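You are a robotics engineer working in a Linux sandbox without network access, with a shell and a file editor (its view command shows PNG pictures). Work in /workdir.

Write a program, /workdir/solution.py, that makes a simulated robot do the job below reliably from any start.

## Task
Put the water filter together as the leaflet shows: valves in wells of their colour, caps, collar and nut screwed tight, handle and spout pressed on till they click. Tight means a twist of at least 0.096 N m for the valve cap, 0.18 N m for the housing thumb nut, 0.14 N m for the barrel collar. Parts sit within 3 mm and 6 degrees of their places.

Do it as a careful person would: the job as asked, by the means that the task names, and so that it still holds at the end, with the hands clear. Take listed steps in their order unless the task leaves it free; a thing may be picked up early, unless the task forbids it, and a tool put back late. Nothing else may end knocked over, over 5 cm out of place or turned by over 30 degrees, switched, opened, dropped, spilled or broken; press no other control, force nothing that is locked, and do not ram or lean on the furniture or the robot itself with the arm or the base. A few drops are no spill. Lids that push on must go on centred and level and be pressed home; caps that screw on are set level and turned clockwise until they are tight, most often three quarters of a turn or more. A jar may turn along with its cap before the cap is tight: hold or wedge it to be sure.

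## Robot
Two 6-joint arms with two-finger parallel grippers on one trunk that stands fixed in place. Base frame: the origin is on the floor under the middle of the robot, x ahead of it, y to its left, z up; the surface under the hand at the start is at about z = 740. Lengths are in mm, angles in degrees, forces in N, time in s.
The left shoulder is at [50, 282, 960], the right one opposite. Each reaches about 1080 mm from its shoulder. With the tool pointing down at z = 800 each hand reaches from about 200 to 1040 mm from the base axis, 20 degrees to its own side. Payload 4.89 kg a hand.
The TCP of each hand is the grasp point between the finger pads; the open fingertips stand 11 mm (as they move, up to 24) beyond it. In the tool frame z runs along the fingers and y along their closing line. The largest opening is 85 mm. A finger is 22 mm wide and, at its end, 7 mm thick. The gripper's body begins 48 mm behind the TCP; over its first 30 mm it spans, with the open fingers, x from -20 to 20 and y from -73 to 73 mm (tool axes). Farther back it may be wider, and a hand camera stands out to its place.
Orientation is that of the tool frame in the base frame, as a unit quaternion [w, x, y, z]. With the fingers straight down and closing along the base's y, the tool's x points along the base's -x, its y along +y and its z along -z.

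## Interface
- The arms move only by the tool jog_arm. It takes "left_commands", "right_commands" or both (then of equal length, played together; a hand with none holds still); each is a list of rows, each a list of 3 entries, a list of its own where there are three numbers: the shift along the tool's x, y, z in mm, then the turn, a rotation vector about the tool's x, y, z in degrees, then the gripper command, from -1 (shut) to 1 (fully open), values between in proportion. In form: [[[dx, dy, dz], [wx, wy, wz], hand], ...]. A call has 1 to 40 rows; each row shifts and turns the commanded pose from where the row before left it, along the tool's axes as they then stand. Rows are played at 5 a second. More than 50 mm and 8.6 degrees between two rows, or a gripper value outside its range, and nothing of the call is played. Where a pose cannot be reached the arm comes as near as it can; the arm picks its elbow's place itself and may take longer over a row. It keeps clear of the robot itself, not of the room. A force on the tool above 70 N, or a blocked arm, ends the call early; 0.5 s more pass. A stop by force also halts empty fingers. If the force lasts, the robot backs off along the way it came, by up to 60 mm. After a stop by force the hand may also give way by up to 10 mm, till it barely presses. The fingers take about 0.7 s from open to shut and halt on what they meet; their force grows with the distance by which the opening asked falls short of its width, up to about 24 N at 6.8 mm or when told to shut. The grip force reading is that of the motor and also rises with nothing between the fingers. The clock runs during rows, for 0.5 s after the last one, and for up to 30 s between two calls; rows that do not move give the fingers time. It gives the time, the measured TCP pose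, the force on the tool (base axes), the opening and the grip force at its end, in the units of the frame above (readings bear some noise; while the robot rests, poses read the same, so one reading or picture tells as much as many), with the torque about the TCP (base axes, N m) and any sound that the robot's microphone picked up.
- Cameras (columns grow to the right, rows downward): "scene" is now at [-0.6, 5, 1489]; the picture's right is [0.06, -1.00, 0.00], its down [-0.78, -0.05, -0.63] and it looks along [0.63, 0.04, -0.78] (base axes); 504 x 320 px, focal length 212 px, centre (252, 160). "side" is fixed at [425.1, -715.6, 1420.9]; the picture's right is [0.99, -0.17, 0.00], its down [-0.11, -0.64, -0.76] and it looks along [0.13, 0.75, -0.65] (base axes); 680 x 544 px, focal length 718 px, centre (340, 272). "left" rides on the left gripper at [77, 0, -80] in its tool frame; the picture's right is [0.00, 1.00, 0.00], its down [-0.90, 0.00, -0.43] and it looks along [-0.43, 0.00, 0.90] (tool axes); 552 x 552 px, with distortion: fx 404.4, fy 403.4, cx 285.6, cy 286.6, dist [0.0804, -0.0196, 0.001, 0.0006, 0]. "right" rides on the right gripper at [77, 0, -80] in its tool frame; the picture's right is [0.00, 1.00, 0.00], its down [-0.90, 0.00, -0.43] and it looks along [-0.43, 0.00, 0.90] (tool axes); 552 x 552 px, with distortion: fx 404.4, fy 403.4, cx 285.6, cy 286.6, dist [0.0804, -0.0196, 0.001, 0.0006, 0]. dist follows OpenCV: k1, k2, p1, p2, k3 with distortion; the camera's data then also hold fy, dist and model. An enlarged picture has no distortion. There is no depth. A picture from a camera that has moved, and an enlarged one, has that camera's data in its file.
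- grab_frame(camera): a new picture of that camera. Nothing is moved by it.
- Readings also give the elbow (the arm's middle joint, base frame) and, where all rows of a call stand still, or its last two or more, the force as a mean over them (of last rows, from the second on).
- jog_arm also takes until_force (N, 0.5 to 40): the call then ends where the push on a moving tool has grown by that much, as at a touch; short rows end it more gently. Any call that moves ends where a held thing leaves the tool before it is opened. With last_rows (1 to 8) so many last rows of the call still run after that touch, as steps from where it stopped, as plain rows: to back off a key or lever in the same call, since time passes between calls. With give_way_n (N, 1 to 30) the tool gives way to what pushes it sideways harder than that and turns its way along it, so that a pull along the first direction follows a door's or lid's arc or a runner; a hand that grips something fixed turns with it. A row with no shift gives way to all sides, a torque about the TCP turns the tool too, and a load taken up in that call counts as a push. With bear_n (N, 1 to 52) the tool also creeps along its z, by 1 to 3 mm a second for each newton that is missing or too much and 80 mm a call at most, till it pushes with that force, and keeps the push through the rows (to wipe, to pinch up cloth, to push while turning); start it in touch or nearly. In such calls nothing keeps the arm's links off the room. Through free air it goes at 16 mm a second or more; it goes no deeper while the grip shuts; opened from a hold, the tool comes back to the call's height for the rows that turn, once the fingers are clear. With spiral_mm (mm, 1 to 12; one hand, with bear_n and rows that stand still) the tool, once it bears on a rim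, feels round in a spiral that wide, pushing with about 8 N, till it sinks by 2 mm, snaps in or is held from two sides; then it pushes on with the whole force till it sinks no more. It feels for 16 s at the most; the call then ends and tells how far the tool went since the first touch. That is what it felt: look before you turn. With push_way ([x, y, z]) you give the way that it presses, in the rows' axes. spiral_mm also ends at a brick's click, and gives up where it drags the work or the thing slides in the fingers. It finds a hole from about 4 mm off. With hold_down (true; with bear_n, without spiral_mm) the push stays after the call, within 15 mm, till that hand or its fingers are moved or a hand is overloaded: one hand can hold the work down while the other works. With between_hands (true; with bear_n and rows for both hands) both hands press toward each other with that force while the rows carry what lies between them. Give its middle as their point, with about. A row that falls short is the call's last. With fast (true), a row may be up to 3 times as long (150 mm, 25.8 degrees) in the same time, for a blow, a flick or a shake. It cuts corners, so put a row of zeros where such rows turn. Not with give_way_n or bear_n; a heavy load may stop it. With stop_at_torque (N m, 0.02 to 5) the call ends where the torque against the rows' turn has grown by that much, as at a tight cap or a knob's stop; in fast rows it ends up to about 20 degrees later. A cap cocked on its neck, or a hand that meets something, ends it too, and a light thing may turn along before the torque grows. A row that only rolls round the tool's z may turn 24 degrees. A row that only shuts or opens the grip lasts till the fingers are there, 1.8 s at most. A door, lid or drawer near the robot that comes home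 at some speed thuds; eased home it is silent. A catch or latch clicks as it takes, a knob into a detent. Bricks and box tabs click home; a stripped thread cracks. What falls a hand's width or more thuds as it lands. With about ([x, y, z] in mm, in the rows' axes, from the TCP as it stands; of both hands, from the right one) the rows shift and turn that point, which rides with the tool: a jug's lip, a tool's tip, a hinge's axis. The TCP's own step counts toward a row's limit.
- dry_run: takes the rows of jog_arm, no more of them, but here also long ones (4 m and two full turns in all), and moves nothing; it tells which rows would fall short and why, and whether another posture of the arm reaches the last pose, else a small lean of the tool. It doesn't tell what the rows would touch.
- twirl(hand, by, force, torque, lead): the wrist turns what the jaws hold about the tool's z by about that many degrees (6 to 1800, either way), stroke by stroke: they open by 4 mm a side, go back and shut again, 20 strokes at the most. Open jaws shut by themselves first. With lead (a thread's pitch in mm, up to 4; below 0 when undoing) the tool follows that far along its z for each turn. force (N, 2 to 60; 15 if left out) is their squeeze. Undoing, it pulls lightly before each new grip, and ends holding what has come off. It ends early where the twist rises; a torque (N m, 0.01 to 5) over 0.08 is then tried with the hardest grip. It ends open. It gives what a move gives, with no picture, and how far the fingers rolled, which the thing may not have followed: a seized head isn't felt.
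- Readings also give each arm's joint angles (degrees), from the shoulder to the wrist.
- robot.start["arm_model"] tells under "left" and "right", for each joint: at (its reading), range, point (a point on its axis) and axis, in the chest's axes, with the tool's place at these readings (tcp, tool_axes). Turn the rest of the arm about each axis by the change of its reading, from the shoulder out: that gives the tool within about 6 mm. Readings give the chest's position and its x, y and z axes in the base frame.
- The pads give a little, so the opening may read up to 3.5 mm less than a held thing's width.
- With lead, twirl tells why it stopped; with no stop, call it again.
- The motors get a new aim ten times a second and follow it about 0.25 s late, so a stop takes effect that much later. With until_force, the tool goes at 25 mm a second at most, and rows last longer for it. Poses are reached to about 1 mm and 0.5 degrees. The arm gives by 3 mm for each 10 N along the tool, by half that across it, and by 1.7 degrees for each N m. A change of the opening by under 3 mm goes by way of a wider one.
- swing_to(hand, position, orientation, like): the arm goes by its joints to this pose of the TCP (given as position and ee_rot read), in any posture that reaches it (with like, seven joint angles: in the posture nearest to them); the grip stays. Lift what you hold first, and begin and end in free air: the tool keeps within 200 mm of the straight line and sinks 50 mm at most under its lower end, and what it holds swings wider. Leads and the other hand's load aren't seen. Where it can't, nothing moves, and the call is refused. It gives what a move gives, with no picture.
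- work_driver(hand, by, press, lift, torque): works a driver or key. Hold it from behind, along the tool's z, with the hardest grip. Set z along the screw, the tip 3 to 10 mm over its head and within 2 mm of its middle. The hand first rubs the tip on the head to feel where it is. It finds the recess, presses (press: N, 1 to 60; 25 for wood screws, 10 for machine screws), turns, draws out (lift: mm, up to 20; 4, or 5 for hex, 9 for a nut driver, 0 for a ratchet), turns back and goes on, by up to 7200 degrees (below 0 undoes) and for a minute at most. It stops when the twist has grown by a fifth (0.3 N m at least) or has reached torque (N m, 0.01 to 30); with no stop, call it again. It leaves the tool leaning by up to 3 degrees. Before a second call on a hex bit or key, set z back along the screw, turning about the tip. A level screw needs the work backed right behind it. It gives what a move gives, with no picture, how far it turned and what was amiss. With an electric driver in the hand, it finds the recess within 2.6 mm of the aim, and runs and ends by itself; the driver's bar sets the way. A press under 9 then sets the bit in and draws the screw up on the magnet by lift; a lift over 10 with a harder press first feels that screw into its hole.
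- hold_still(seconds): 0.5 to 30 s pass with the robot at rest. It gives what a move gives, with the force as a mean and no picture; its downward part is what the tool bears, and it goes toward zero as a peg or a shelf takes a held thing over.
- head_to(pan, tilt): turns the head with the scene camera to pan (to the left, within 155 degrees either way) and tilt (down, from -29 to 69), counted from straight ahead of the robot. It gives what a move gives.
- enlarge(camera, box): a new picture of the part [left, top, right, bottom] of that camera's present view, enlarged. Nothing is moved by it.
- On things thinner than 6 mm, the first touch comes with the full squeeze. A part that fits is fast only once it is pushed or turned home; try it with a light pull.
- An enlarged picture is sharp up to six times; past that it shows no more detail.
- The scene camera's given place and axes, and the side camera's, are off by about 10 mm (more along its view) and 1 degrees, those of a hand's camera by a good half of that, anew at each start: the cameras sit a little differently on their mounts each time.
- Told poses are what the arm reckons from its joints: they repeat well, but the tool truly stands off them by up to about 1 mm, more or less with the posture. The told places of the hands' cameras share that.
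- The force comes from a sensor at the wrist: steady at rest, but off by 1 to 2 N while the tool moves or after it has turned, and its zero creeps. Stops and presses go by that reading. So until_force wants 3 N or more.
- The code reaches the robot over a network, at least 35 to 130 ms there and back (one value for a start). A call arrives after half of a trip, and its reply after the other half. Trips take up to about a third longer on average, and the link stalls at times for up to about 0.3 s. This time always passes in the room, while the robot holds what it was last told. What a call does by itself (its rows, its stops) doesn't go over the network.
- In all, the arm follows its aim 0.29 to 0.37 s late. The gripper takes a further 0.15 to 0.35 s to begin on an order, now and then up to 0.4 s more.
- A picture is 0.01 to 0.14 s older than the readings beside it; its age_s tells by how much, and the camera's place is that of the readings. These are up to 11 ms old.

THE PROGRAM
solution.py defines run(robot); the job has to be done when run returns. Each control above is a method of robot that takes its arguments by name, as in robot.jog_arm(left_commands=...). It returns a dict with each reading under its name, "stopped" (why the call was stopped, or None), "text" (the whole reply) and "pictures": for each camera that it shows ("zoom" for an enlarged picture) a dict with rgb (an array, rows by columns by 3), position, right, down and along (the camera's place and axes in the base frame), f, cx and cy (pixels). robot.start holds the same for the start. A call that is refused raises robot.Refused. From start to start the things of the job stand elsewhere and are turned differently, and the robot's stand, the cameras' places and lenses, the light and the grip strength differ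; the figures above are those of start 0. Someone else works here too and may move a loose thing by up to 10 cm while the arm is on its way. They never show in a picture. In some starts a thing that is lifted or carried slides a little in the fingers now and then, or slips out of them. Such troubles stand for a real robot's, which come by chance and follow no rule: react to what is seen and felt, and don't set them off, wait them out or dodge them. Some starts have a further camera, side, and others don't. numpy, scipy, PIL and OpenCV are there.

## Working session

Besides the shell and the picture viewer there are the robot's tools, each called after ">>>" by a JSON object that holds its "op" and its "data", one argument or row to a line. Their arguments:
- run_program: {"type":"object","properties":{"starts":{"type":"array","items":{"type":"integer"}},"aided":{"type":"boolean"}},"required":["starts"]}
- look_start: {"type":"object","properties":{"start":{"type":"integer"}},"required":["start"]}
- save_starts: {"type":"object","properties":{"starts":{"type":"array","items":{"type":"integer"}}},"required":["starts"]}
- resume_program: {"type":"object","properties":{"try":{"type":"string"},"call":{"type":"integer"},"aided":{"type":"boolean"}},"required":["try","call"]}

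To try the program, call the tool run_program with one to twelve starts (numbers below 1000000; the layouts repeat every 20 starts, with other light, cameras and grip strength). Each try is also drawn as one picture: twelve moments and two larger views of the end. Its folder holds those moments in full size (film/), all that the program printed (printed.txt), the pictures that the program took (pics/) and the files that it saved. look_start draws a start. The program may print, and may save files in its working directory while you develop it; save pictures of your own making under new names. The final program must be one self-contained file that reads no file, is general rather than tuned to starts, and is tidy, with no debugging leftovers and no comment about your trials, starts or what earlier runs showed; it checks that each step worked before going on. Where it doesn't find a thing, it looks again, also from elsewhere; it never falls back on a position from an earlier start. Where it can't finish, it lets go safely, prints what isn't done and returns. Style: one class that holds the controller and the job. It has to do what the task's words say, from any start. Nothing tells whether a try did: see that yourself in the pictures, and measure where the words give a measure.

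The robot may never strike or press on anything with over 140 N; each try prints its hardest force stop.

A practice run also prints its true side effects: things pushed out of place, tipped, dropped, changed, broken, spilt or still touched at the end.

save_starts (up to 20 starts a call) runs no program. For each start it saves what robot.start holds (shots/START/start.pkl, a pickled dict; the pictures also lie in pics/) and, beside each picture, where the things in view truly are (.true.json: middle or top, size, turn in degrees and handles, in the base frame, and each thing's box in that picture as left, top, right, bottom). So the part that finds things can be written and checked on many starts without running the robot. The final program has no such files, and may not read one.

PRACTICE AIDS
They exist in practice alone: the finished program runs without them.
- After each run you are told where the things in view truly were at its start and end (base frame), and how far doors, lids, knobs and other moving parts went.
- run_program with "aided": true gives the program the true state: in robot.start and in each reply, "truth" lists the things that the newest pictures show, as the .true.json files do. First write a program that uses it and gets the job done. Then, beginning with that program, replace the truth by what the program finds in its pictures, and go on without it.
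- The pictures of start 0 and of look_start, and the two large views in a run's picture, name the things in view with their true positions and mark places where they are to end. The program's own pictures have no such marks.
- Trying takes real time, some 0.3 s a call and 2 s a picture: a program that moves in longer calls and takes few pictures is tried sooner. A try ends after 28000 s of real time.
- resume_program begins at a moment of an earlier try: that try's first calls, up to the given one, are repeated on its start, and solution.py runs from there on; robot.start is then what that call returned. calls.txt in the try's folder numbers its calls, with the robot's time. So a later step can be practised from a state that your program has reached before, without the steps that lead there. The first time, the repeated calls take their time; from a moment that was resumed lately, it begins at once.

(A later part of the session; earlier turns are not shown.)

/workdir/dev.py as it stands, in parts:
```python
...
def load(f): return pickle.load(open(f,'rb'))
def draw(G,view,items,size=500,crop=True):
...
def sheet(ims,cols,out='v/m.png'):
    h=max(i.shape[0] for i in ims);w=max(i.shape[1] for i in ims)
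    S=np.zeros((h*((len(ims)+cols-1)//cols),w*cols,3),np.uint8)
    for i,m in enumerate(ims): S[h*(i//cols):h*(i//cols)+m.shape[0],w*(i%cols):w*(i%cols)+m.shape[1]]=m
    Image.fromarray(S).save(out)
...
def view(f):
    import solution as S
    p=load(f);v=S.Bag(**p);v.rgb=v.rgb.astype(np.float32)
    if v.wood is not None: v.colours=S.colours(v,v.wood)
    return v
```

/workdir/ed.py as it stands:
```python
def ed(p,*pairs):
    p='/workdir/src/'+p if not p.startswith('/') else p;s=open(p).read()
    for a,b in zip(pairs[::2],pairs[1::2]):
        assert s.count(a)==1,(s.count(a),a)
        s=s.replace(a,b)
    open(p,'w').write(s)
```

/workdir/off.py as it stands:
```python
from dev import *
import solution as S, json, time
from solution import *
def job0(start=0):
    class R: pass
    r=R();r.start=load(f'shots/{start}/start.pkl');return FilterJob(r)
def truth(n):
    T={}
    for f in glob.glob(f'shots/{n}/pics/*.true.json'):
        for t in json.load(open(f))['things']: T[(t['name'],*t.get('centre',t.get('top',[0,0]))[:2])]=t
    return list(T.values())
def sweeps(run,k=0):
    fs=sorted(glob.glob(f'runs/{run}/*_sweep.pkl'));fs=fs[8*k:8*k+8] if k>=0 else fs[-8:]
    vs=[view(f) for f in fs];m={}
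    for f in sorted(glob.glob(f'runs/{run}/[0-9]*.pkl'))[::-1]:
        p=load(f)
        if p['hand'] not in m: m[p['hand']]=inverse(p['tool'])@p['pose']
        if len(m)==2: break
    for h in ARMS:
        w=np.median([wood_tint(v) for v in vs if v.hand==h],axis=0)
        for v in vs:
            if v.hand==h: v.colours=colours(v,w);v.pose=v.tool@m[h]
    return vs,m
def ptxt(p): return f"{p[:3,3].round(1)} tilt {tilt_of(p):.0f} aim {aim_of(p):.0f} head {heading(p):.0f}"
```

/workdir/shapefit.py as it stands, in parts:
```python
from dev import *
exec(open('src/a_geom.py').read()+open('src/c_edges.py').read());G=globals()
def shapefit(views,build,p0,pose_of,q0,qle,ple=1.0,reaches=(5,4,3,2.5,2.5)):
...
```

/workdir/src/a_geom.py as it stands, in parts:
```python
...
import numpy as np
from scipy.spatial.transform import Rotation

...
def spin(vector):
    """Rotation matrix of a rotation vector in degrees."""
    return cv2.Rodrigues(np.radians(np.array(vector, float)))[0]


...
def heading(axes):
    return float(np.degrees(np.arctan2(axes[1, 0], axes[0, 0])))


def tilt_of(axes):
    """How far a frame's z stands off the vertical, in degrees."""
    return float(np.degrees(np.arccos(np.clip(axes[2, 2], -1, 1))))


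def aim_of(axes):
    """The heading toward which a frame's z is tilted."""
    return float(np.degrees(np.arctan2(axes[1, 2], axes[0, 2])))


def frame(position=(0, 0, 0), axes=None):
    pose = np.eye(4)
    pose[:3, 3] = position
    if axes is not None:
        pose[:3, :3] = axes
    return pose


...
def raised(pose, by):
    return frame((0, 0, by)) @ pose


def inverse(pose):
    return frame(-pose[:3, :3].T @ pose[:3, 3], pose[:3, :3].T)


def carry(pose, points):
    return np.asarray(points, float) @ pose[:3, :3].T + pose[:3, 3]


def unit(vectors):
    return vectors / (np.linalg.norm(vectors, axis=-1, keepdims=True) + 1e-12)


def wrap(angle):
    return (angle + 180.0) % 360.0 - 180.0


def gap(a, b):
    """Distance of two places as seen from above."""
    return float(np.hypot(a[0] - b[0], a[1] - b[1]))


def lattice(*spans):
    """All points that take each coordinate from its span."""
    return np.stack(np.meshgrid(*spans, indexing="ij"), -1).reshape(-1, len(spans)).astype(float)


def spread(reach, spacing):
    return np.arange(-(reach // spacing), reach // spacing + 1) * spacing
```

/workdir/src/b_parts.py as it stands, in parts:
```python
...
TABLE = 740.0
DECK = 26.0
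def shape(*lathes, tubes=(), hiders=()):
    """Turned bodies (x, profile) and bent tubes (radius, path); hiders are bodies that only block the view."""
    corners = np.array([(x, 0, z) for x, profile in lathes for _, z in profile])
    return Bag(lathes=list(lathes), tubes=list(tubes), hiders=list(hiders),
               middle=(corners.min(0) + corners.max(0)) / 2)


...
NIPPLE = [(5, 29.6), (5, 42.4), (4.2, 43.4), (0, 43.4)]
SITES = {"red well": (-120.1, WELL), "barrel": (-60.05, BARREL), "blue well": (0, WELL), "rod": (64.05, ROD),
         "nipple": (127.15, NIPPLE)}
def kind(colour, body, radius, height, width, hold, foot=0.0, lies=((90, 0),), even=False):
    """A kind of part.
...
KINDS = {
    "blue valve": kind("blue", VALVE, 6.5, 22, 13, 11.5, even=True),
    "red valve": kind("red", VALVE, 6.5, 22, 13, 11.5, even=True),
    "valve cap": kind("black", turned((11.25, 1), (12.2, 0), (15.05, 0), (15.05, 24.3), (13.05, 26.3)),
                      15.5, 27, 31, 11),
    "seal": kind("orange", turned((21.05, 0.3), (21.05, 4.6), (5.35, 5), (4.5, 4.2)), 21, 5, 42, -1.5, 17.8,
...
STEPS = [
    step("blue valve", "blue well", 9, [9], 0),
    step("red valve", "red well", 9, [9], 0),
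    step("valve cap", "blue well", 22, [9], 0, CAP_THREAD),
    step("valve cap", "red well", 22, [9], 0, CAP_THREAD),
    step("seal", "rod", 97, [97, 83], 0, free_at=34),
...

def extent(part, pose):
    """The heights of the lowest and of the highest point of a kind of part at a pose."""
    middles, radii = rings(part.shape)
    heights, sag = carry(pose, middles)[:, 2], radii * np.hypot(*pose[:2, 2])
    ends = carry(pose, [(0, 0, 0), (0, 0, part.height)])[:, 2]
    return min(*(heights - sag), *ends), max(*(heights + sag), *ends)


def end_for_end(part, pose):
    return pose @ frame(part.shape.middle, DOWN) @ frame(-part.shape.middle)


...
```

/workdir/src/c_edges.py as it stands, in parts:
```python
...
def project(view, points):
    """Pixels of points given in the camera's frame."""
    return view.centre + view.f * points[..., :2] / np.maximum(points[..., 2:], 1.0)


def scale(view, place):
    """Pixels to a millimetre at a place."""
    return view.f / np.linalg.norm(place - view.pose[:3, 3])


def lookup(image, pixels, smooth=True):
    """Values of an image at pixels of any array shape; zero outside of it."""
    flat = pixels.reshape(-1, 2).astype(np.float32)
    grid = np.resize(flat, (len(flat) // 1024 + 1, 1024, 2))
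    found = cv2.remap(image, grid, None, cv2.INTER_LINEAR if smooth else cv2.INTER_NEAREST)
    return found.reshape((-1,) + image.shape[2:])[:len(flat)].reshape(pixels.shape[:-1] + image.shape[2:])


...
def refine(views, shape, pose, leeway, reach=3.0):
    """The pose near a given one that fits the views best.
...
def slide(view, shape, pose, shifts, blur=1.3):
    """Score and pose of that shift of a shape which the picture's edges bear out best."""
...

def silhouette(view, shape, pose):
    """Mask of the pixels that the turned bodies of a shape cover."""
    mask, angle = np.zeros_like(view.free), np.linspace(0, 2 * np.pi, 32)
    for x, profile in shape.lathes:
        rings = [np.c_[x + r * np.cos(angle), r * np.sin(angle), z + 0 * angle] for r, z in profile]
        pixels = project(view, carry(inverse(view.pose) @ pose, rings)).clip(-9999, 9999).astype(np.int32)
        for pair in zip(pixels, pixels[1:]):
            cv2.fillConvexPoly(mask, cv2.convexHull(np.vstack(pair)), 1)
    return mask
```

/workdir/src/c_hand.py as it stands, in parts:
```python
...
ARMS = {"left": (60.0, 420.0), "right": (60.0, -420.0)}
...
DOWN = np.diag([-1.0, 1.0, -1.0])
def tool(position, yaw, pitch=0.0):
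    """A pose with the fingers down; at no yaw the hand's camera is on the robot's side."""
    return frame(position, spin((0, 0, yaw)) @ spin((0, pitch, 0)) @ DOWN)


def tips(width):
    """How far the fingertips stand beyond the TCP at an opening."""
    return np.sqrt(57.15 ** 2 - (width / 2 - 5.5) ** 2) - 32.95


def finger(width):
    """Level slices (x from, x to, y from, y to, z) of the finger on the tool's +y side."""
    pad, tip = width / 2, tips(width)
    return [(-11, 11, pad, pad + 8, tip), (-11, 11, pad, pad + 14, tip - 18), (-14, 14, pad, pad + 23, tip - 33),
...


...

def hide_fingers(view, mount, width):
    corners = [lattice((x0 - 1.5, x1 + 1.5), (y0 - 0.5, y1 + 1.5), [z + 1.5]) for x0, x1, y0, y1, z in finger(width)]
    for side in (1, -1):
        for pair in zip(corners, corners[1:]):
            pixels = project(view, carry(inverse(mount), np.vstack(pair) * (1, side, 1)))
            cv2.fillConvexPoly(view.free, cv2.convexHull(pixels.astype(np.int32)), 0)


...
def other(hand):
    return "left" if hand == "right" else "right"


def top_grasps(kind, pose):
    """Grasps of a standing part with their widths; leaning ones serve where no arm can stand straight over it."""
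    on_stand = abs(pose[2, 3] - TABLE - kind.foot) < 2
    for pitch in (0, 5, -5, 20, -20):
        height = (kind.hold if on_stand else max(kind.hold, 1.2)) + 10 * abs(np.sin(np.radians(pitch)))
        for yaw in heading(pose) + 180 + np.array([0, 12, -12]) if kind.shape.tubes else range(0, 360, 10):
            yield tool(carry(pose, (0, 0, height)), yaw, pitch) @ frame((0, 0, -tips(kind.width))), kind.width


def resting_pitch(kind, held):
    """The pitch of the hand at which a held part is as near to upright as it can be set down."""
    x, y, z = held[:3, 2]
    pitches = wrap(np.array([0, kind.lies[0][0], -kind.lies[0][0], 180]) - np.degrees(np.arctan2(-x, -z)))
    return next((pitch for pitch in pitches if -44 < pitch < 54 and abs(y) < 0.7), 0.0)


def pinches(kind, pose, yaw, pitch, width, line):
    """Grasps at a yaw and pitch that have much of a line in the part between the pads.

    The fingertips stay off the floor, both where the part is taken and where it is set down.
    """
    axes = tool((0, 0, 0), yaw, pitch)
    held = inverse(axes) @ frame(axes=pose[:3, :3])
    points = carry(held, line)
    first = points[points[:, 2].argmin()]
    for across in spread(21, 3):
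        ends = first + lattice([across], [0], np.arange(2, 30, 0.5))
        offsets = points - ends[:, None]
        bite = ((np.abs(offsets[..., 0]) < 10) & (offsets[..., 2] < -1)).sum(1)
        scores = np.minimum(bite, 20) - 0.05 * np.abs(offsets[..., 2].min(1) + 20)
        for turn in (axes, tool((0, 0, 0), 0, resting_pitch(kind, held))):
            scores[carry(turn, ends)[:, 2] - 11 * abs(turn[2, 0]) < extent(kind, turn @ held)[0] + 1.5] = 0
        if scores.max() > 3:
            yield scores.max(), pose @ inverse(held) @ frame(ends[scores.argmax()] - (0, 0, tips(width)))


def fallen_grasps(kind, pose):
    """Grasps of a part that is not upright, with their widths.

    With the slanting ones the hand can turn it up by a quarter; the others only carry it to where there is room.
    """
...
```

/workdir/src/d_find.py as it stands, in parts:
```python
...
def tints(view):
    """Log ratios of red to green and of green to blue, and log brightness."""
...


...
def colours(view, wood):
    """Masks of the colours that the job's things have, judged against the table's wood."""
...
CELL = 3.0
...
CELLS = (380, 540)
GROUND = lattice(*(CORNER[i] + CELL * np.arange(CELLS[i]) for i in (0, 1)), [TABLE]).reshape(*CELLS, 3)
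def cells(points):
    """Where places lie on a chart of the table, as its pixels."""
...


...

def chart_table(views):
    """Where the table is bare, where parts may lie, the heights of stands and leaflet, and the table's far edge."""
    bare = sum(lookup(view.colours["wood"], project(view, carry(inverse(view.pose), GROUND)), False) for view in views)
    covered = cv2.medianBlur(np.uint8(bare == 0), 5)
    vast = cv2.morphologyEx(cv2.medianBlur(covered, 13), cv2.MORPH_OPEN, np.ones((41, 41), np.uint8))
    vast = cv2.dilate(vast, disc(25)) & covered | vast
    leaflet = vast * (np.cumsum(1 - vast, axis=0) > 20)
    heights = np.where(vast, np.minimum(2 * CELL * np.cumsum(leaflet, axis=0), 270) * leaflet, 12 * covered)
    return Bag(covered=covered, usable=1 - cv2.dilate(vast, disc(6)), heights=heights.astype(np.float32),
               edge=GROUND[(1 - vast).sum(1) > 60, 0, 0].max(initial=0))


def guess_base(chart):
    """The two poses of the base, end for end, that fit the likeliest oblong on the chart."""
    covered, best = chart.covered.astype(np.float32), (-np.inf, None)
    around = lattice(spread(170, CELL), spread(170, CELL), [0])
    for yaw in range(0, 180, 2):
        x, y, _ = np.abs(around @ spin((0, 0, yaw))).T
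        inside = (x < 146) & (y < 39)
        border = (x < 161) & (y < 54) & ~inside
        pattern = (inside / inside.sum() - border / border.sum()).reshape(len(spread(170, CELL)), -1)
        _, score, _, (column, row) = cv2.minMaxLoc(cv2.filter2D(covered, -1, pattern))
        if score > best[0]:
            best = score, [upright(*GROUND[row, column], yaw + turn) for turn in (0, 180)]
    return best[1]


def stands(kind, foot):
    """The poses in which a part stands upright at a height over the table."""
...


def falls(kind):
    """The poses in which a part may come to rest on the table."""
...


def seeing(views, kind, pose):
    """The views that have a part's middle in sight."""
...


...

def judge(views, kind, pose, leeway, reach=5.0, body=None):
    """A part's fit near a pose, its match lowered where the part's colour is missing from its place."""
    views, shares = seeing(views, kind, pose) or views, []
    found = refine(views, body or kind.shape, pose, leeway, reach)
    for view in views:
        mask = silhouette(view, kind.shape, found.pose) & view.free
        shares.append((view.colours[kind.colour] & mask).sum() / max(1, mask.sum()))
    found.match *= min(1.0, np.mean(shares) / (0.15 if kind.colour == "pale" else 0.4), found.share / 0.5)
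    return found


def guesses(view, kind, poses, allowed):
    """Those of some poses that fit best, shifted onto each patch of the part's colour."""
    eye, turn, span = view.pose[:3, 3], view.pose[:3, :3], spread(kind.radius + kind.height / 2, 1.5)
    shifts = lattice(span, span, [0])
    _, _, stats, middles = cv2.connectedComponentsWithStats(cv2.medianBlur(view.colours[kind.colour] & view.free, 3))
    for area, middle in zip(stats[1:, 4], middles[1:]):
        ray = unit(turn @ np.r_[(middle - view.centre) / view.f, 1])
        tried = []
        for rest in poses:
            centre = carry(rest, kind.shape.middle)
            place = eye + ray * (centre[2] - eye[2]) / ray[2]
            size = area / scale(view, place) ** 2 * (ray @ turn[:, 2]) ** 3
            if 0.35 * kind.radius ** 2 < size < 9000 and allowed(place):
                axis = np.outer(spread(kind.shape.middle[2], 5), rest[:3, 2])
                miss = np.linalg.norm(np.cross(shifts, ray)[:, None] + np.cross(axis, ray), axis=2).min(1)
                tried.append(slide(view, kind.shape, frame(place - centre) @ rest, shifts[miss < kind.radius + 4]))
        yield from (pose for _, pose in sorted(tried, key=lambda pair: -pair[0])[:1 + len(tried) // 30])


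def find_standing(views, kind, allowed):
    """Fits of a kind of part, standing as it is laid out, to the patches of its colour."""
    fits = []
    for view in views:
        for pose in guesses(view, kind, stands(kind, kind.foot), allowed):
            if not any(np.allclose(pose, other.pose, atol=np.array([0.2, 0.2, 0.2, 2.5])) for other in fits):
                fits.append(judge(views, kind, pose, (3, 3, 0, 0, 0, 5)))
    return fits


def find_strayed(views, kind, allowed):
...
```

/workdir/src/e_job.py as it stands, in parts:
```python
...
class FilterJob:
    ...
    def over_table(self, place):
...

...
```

View /workdir/v/m.png

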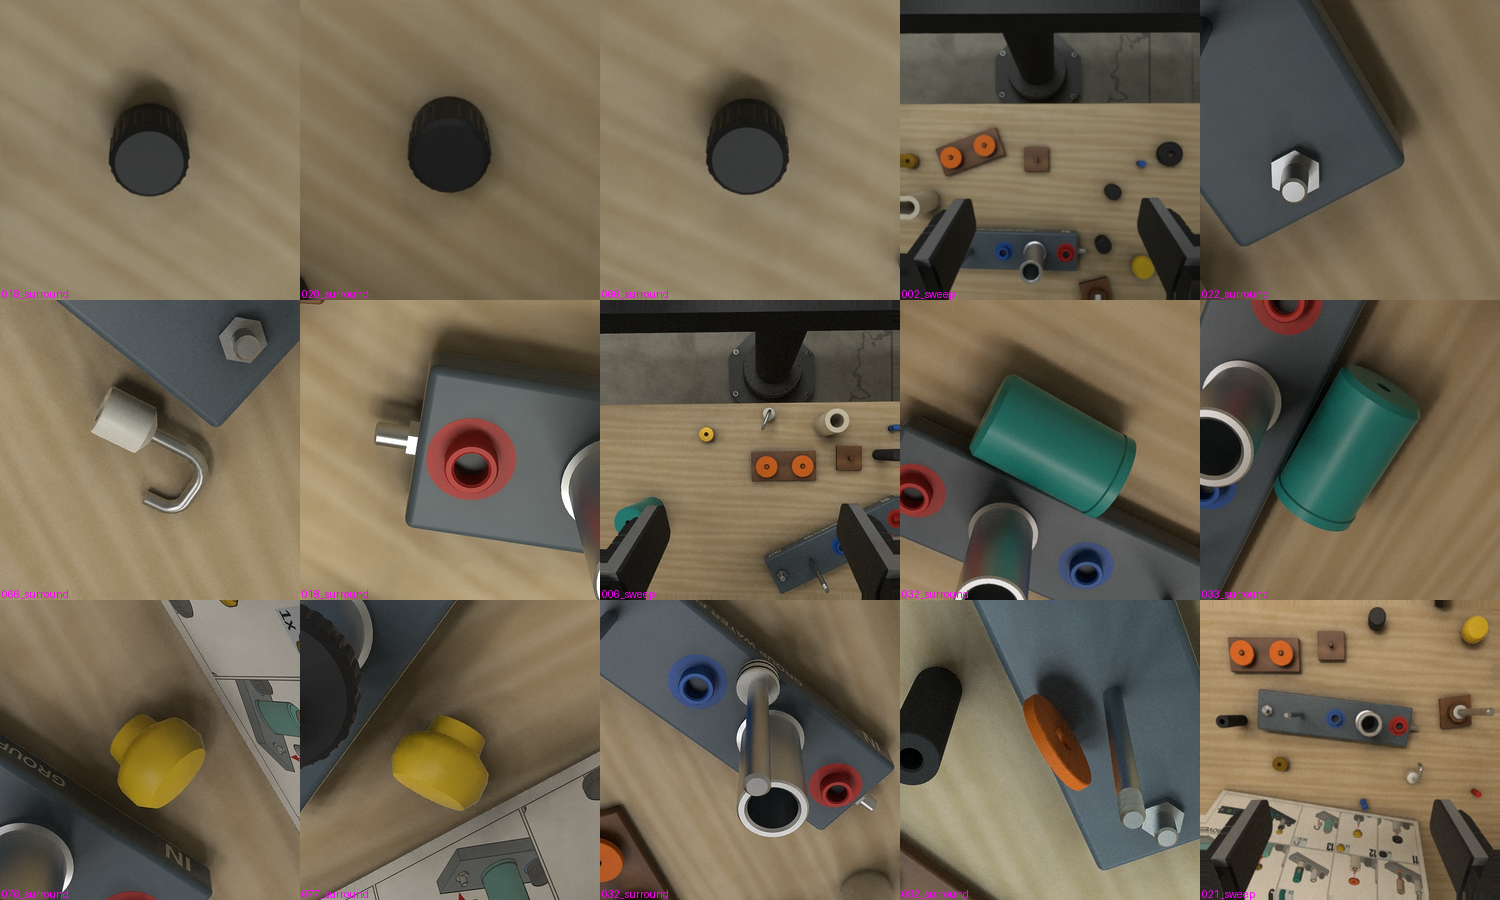

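```bash
cd /workdir && cat >> off.py <<'EOF'
def state(run,c=99999):
    fs=sorted(glob.glob(f'runs/{run}/state*.pkl'),key=lambda f:int(f.split('state')[-1][:-4]))
    f=([f for f in fs if int(f.split('state')[-1][:-4])<=c] or fs[:1])[-1];d=load(f);j=job0()
    for k in('mount','wood','base','chart','things','held','opening','lens'): setattr(j,k,d[k])
    j.done=STEPS[:d['done']];j.calibrated=set(ARMS);return j
def V(run,*ns): return [view(glob.glob(f'runs/{run}/{n:03}_*.pkl')[0]) for n in ns]
def P(x,y,z,tilt=0,aim=0,roll=0): return frame((x,y,z),spin((0,0,aim))@spin((0,tilt,0))@spin((0,0,roll)))
def show(vs,body,pose,size=300,crop=True): return [draw(vars(S),v,[(body,inverse(v.pose)@pose)],size,crop) for v in vs]
EOF
python - <<'EOF'
from off import *
k=KINDS['valve cap'];ims=[]
for vs,p in ((V('014_start2',18,19,20,21),P(490.6,203.5,740)),(V('014_start2',66,67,68,69),P(425,159.5,740)),(sweeps('014_start2')[0],P(490.6,203.5,740))):
    vs=seeing(vs,k,p);f=refine(vs,k.shape,p,(3,3,3,4,4,4),5);print(f.match,f.share,f.x,judge(vs,k,p,(3,3,3,4,4,4)).match,judge(vs,k,p,(3,3,0,0,0,4)).match)
    for v in vs:
        m=silhouette(v,k.shape,f.pose)&v.free;print('  ',v.colours['black'][m>0].mean().round(2),np.median((tints(v)-v.wood)[m>0],axis=0) if v.wood is not None else '',round(refine([v],k.shape,f.pose,(1,1,0,0,0,0)).match,2),round(scale(v,p[:3,3]),1))
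    ims+=show(vs[:4],k.shape,f.pose)
k=KINDS['spout'];vs=sweeps('014_start6')[0];p=P(335.6,-61.8,740,0,-22);vs=seeing(vs,k,p);f=judge(vs,k,p,(3,3,0,0,0,5));print(f.match,f.share,len(vs));ims+=show(vs,k.shape,f.pose)
print([(round(f.match,2),ptxt(f.pose)) for f in find_standing(vs,k,lambda q:gap(q,p[:3,3])<60)])
j=state('014_start6',50);print([j.over_table(np.array((x,-61.8,0))) for x in range(310,350,3)])
sheet(ims,4)
EOF
```

```text
0.3252391464311994 1.0 [-0.08  0.51  1.2  -0.57 -0.35  0.03] 0.3252391464311994 0.360679970436068
   0.72 [-0.12 -0.23 -0.78] 0.63 4.5
   0.73 [-0.12 -0.23 -1.17] 0.55 4.5
   0.75 [-0.12 -0.21 -1.33] 0.51 4.6
   0.74 [-0.12 -0.22 -1.04] 0.58 4.6
0.2915129151291513 1.0 [ 0.14  0.83  0.96 -1.08 -1.34 -0.01] 0.2915129151291513 0.3173431734317343
   0.73 [-0.12 -0.24 -0.77] 0.6 4.6
   0.73 [-0.12 -0.23 -1.14] 0.57 4.6
   0.75 [-0.12 -0.22 -1.25] 0.43 4.7
   0.73 [-0.12 -0.22 -1.12] 0.32 4.7
0.4489795918367347 0.9351145038167938 [ 0.11  0.61  0.47  2.3  -2.73  0.01] 0.4489795918367347 0.4251012145748988
   0.6  0.66 0.8
   0.66  0.58 0.8
   0.72  0.53 0.9
   0.6  0.58 0.8
0.707196029776675 1.0 2
[(0.72, '[335.7 -62.5 740. ] tilt 0 aim -28 head -22'), (0.73, '[335.7 -62.5 740. ] tilt 0 aim -26 head -22')]
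[np.uint8(0), np.uint8(0), np.uint8(0), np.uint8(0), np.uint8(0), np.uint8(0), np.uint8(0), np.uint8(0), np.uint8(0), np.uint8(0), np.uint8(1), np.uint8(1), np.uint8(1), np.uint8(1)]
```

View /workdir/v/m.png

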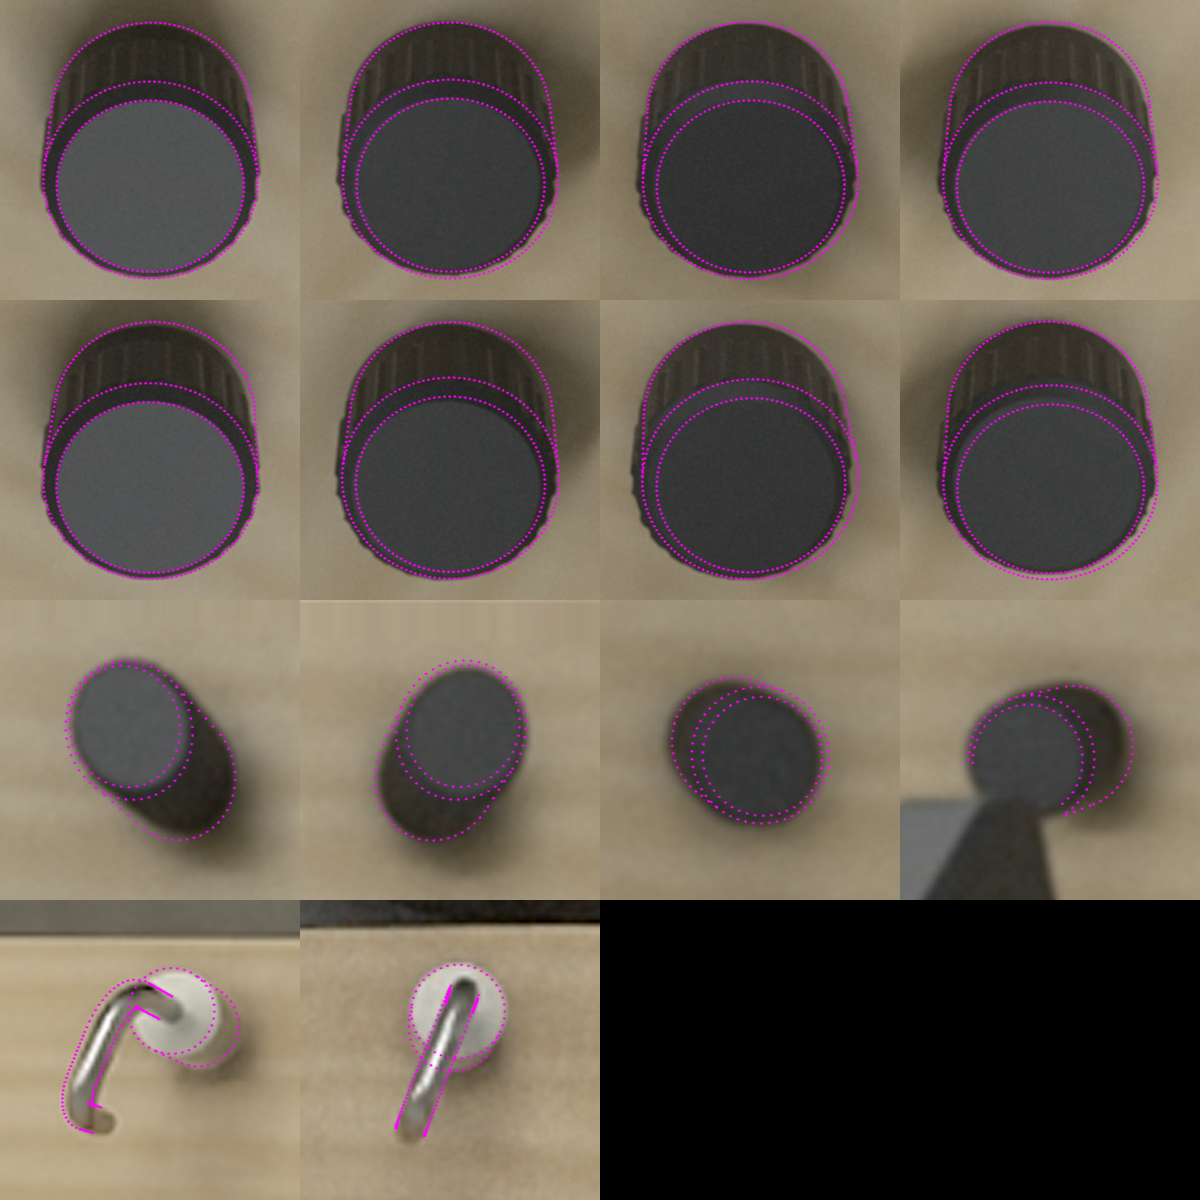

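```bash
cd /workdir && cp -r src /tmp/src_014 && python - <<'EOF'
from ed import ed
# ---- parts
ed('b_parts.py',
'''SITES = {"red well"''','''PLATE = lattice((-143, 147.5), (-37.5, 37.5), (0, DECK))
SITES = {"red well"''',
'''def extent(part, pose):''','''def circle(radius, count):
    angles = np.linspace(0, 2 * np.pi, count, endpoint=False)
    return radius * np.c_[np.cos(angles), np.sin(angles), 0 * angles]


def skin(body):
    """Points all over a shape."""
    return np.vstack([middle + circle(radius, 16) for middle, radius in zip(*rings(body))])


def extent(part, pose):''')
# ---- edges
ed('c_edges.py',
'''def silhouette(view, shape, pose):
    """Mask of the pixels that the turned bodies of a shape cover."""
    mask, angle = np.zeros_like(view.free), np.linspace(0, 2 * np.pi, 32)
    for x, profile in shape.lathes:
        rings = [np.c_[x + r * np.cos(angle), r * np.sin(angle), z + 0 * angle] for r, z in profile]
        pixels = project(view, carry(inverse(view.pose) @ pose, rings)).clip(-9999, 9999).astype(np.int32)
        for pair in zip(pixels, pixels[1:]):
            cv2.fillConvexPoly(mask, cv2.convexHull(np.vstack(pair)), 1)
    return mask
''','''def cover(view, pose, *hulls):
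    """Mask of the pixels covered by convex bodies, each given by its points in a frame."""
    mask = np.zeros_like(view.free)
    for points in hulls:
        pixels = project(view, carry(inverse(view.pose) @ pose, points)).clip(-9999, 9999)
        cv2.fillConvexPoly(mask, cv2.convexHull(pixels.round().astype(np.int32)), 1)
    return mask


def silhouette(view, shape, pose, flats=True):
    """Mask of the pixels that the turned bodies of a shape cover, with or without their flat rings."""
    return cover(view, pose, *(np.vstack([circle(r, 32) + (x, 0, z) for r, z in (a, b)])
                               for x, profile in shape.lathes for a, b in zip(profile, profile[1:])
                               if flats or a[1] != b[1]))
''')
# ---- hand
s=open('src/c_hand.py').read()
s=s[:s.index('def top_grasps')]+'''def top_grasps(kind, pose):
    """The grasps from above in which a standing part is fitted."""
    on_stand = abs(pose[2, 3] - TABLE - kind.foot) < 2
    for pitch in (0, 5, -5):
        height = (kind.hold if on_stand else max(kind.hold, 1.2)) + 0.2 * abs(pitch)
        for yaw in heading(pose) + 180 + np.array([0, 12, -12]) if kind.shape.tubes else range(0, 360, 10):
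            yield tool(carry(pose, (0, 0, height)), yaw, pitch) @ frame((0, 0, -tips(kind.width)))


def way_out(grasp):
    """The direction along the pads that is nearest to straight up."""
    return unit((0, 0, 1) - grasp[2, 1] * grasp[:3, 1])


def squared(held):
    """A part's pose in the hand once the pads have turned it to lie flat on them."""
    axis = held[:3, 2]
    goal = unit(axis * ((0, 1, 0) if abs(axis[1]) > 0.7 else (1, 0, 1)))
    return frame((0, 0, 12), spin(np.degrees(np.cross(axis, goal)))) @ frame((0, 0, -12)) @ held


def resting_pitch(kind, held):
    """The pitch of the hand at which a held part is as near to upright as it can be set down."""
    x, y, z = held[:3, 2]
    pitches = wrap(np.array([0, kind.lies[0][0], -kind.lies[0][0], 180]) - np.degrees(np.arctan2(-x, -z)))
    return next((pitch for pitch in pitches if -44 < pitch < 55 and abs(y) < 0.7), 0.0)


def spans(kind):
    """Ways to span a part, across or end to end: axes whose y is the closing line, width, and points to cover."""
    profile = kind.shape.lathes[0][1]
    for (r0, z0), (r1, z1) in zip(profile, profile[1:]):
        for turn in range(0, 360, 15) if z1 - z0 > 4 and abs(r1 - r0) < 0.4 else []:
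            yield spin((0, 0, turn)), r0 + r1, lattice([0], [0], np.arange(z0, z1))
    length = max(z for r, z in profile if r > 0.55 * kind.radius)
    rim = max(r for r, z in profile if z < profile[0][1] + 1) - 1
    for turn in (90, -90) if length < 72 else []:
        yield spin((turn, 0, 0)), length, circle(rim, int(5 * rim)) + (0, 0, length / 2)


def pinches(kind, pose, axes, width, patch):
    """Places of the TCP, and their costs, at which the pads of a hand with given axes cover a patch of a part."""
    held = frame(axes=axes.T @ pose[:3, :3])
    patch, body = carry(held, patch), carry(held, skin(kind.shape))
    low, high = patch.min(0), patch.max(0)
    ends = lattice(np.linspace(low[0] - 7, high[0] + 7, 15), [low[1]], np.linspace(low[2] + 2, high[2] + 12, 50))
    x, _, z = np.moveaxis(patch - ends[:, None], 2, 0)
    inside = np.minimum(11 - np.abs(x), -z)
    costs = 6 * np.maximum(1 - (inside > 1).sum(1) / min(len(patch), 16), 0) + np.maximum(6 - inside.max(1), 0)
    x, y, z = np.abs(np.moveaxis(body - ends[:, None], 2, 0)[:2]).tolist() + [body[:, 2] - ends[:, 2:]]
    return costs


'''
i=s.index('    x, y, z = np.abs(np.moveaxis(body')
s=s[:i]+'''    x, y, z = np.moveaxis(body - ends[:, None], 2, 0)
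    in_fingers = (np.abs(x) < 13) & (np.abs(y) > width / 2 + 1.2) & (z < 1.5)
    in_palm = z < -38 - 1.2 * np.clip(np.abs(x) - 22, 0, 35)

    def over_floor(turn):
        corner = np.abs(turn[2, :2]) @ (11, width / 2 + 8)
        return carry(turn, ends)[:, 2] - corner - extent(kind, turn @ held)[0] - 1.5

    drop = np.maximum(-over_floor(tool((0, 0, 0), 0, resting_pitch(kind, held))), 0)
    costs += 0.5 * drop * kind.height / kind.radius
    costs[(in_fingers | in_palm).any(1) | (inside.max(1) < 2) | (over_floor(frame(axes=axes)) < 0)] = np.inf
    columns = costs.reshape(15, 50)
    chosen = np.unique(50 * np.arange(15) + [columns.argmin(1), np.isfinite(columns).argmax(1)])
    chosen = chosen[np.isfinite(costs[chosen])]
    return pose[:3, 3] + (ends[chosen] - (0, 0, tips(width))) @ axes.T, costs[chosen]


def any_grasps(kind, pose):
    """All sorts of grasps of a part: the pose that it is taken to have, the hand's axes, width, places and costs."""
    for each in [pose] + [end_for_end(kind, pose)] * (kind.even and tilt_of(pose) > 45):
        level = spin((0, 0, aim_of(each))) @ spin((0, tilt_of(each), 0))
        for turn, width, patch in spans(kind):
            for angle in range(0, 360, 10):
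                axes = level @ turn @ spin((0, angle, 0)) @ DOWN
                if tilt_of(axes) > 124 and abs(axes[2, 1]) < 0.6:
                    places, costs = pinches(kind, each, axes, width, patch)
                    if len(places):
                        yield each, axes, width, places, costs


'''
open('src/c_hand.py','w').write(s)
ed('c_hand.py',
'''def hide_fingers(view, mount, width):
    corners = [lattice((x0 - 1.5, x1 + 1.5), (y0 - 0.5, y1 + 1.5), [z + 1.5]) for x0, x1, y0, y1, z in finger(width)]
    for side in (1, -1):
        for pair in zip(corners, corners[1:]):
            pixels = project(view, carry(inverse(mount), np.vstack(pair) * (1, side, 1)))
            cv2.fillConvexPoly(view.free, cv2.convexHull(pixels.astype(np.int32)), 0)
''','''def finger_hulls(width):
    """Convex bodies that make up both fingers, in the tool frame."""
    corners = [lattice((x0 - 1.5, x1 + 1.5), (y0 - 0.5, y1 + 1.5), [z + 1.5]) for x0, x1, y0, y1, z in finger(width)]
    return [np.vstack(pair) * (1, side, 1) for side in (1, -1) for pair in zip(corners, corners[1:])]
''')
# ---- find
s=open('src/d_find.py').read()
a,b=s.index('def chart_table'),s.index('def guess_base')
s=s[:a]+'''def chart_table(views):
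    """What covers the table, its stretch in front of the leaflet, the leaflet's heights and the table's far edge."""
    bare = sum(lookup(view.colours["wood"], project(view, carry(inverse(view.pose), GROUND)), False) for view in views)
    covered = cv2.medianBlur(np.uint8(bare == 0), 5)
    table = 1 - cv2.morphologyEx(cv2.medianBlur(covered, 13), cv2.MORPH_OPEN, np.ones((41, 41), np.uint8))
    near, far = (median_filter(mask.argmax(0), 81) for mask in (table, (table == 0) & (table.cumsum(0) > 20)))
    rows = np.arange(CELLS[0])[:, None]
    return Bag(covered=covered, usable=np.uint8((rows >= near) & (rows < far)), edge=GROUND[far.max(), 0, 0],
               leaflet=np.float32(np.clip(2 * CELL * (rows - far + 1), 0, 270) * (far > 0)))


'''+s[b:]
a=s.index('def judge')
s=s[:a]+'''def judge(views, kind, pose, leeway, reach=5.0, body=None):
    """A part's fit near a pose; its match allows for each view's small error and needs the part's colour."""
    views, body = seeing(views, kind, pose) or views, body or kind.shape
    found = refine(views, body, pose, leeway, reach)
    masks = [silhouette(view, kind.shape, found.pose) & view.free for view in views]
    tinted = sum((view.colours[kind.colour] & mask).sum() for view, mask in zip(views, masks)) / max(1, np.sum(masks))
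    weight = min(1.0, tinted / (0.15 if kind.colour == "pale" else 0.4), found.share / 0.5)
    if weight * found.match > 0.15:
        singles = [refine([view], body, found.pose, (1, 1, 0, 0, 0, 0), 1) for view in views]
        found.match = np.average([each.match if np.linalg.norm(each.x) < 1.5 else found.match for each in singles],
                                 weights=[each.count + 1 for each in singles])
    found.match *= weight
    return found


def patches(view, kind, chart, base):
    """Masks of where a part may show: by its colour over the table, and by being unlike the deck over that."""
    plane = inverse(view.pose) @ frame(GROUND[0, 0], CELL * np.eye(3)[:, [1, 0, 2]])
    lens = np.array([[view.f, 0, view.centre[0]], [0, view.f, view.centre[1]], [0, 0, 1]])
    table = cv2.warpPerspective(chart.usable, lens @ plane[:3, [0, 1, 3]], view.free.shape[::-1])
    deck, tint = cover(view, base, PLATE[1::2] * (0.99, 0.95, 1)) & view.free, tints(view)
    odd = np.abs(tint - np.median(tint[deck > 0], axis=0)) @ (2, 2, 1) > 0.45 if deck.any() else deck
    coloured = view.colours[kind.colour]
    return coloured & table & (1 - cover(view, base, PLATE)), coloured & deck & odd


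def guesses(view, mask, kind, poses):
    """Those of some poses that fit best, shifted onto each patch of a mask."""
    eye, turn, span = view.pose[:3, 3], view.pose[:3, :3], spread(kind.radius + kind.height / 2, 1.5)
    shifts = lattice(span, span, [0])
    _, _, stats, middles = cv2.connectedComponentsWithStats(cv2.medianBlur(mask, 3))
    for area, middle in zip(stats[1:, 4], middles[1:]):
        ray = unit(turn @ np.r_[(middle - view.centre) / view.f, 1])
        tried = []
        for rest in poses:
            centre = carry(rest, kind.shape.middle)
            place = eye + ray * (centre[2] - eye[2]) / ray[2]
            if 0.35 * kind.radius ** 2 < area / scale(view, place) ** 2 * (ray @ turn[:, 2]) ** 3 < 9000:
                axis = np.outer(spread(kind.shape.middle[2], 5), rest[:3, 2])
                miss = np.linalg.norm(np.cross(shifts, ray)[:, None] + np.cross(axis, ray), axis=2).min(1)
                tried.append(slide(view, kind.shape, frame(place - centre) @ rest, shifts[miss < kind.radius + 4]))
        yield from (pose for _, pose in sorted(tried, key=lambda pair: -pair[0])[:1 + len(tried) // 30])


def find_standing(views, kind, chart, base):
    """Fits of a kind of part, standing as it is laid out, to the patches of its colour."""
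    fits = []
    for view in views:
        for pose in guesses(view, view.colours[kind.colour], kind, stands(kind, kind.foot)):
            x, y, _ = np.abs(carry(inverse(base), pose[:3, 3]))
            known = any(np.allclose(pose, other.pose, atol=np.array([0.2, 0.2, 0.2, 2.5])) for other in fits)
            if not known and lookup(chart.usable, cells([pose[:3, 3]]), False)[0] and (x > 146 or y > 40):
                fits.append(judge(views, kind, pose, (3, 3, 0, 0, 0, 5)))
    return fits


def find_strayed(views, kind, chart, base):
    """Fits of a kind of part in any pose, on the table or on something low, the best first."""
    fits = []
    for view in views:
        for mask in patches(view, kind, chart, base):
            for pose in guesses(view, mask, kind, falls(kind)):
                sight = view.pose[:3, 3] - carry(pose, kind.shape.middle)
                fits += [judge(views, kind, frame(sight * lift / sight[2]) @ pose, (3, 3, 3, 4, 4, 4))
                         for lift in (0, DECK / 2, DECK)]
    return sorted(fits, key=lambda found: -found.match)


def right_way_round(views, kind, found):
    """A fit or the same end for end, whichever explains more edges; of an even part, the more upright one."""
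    fits = [judge(views, kind, pose, (3, 3, 3, 4, 4, 4)) for pose in (found.pose, end_for_end(kind, found.pose))]
    return max(fits, key=lambda each: -tilt_of(each.pose) if kind.even else each.count * (each.match - 0.3))


def settled(kind, pose):
    """A measured pose, set plumb and onto the table or the deck where it nearly is so."""
    middle, axis = carry(pose, kind.shape.middle), pose[:3, 2]
    if abs(axis[2]) > np.cos(np.radians(4)):
        pose = frame(middle, spin(np.degrees(np.cross(axis, (0, 0, axis[2]))))) @ frame(-middle) @ pose
    miss = min((TABLE + floor - extent(kind, pose)[0] for floor in (0, DECK)), key=abs)
    return raised(pose, miss * (abs(miss) < 2.5))


'''
open('src/d_find.py','w').write(s)
ed('a_geom.py','from scipy.spatial','from scipy.ndimage import median_filter\nfrom scipy.spatial')
EOF
```

```text
(no output)
```

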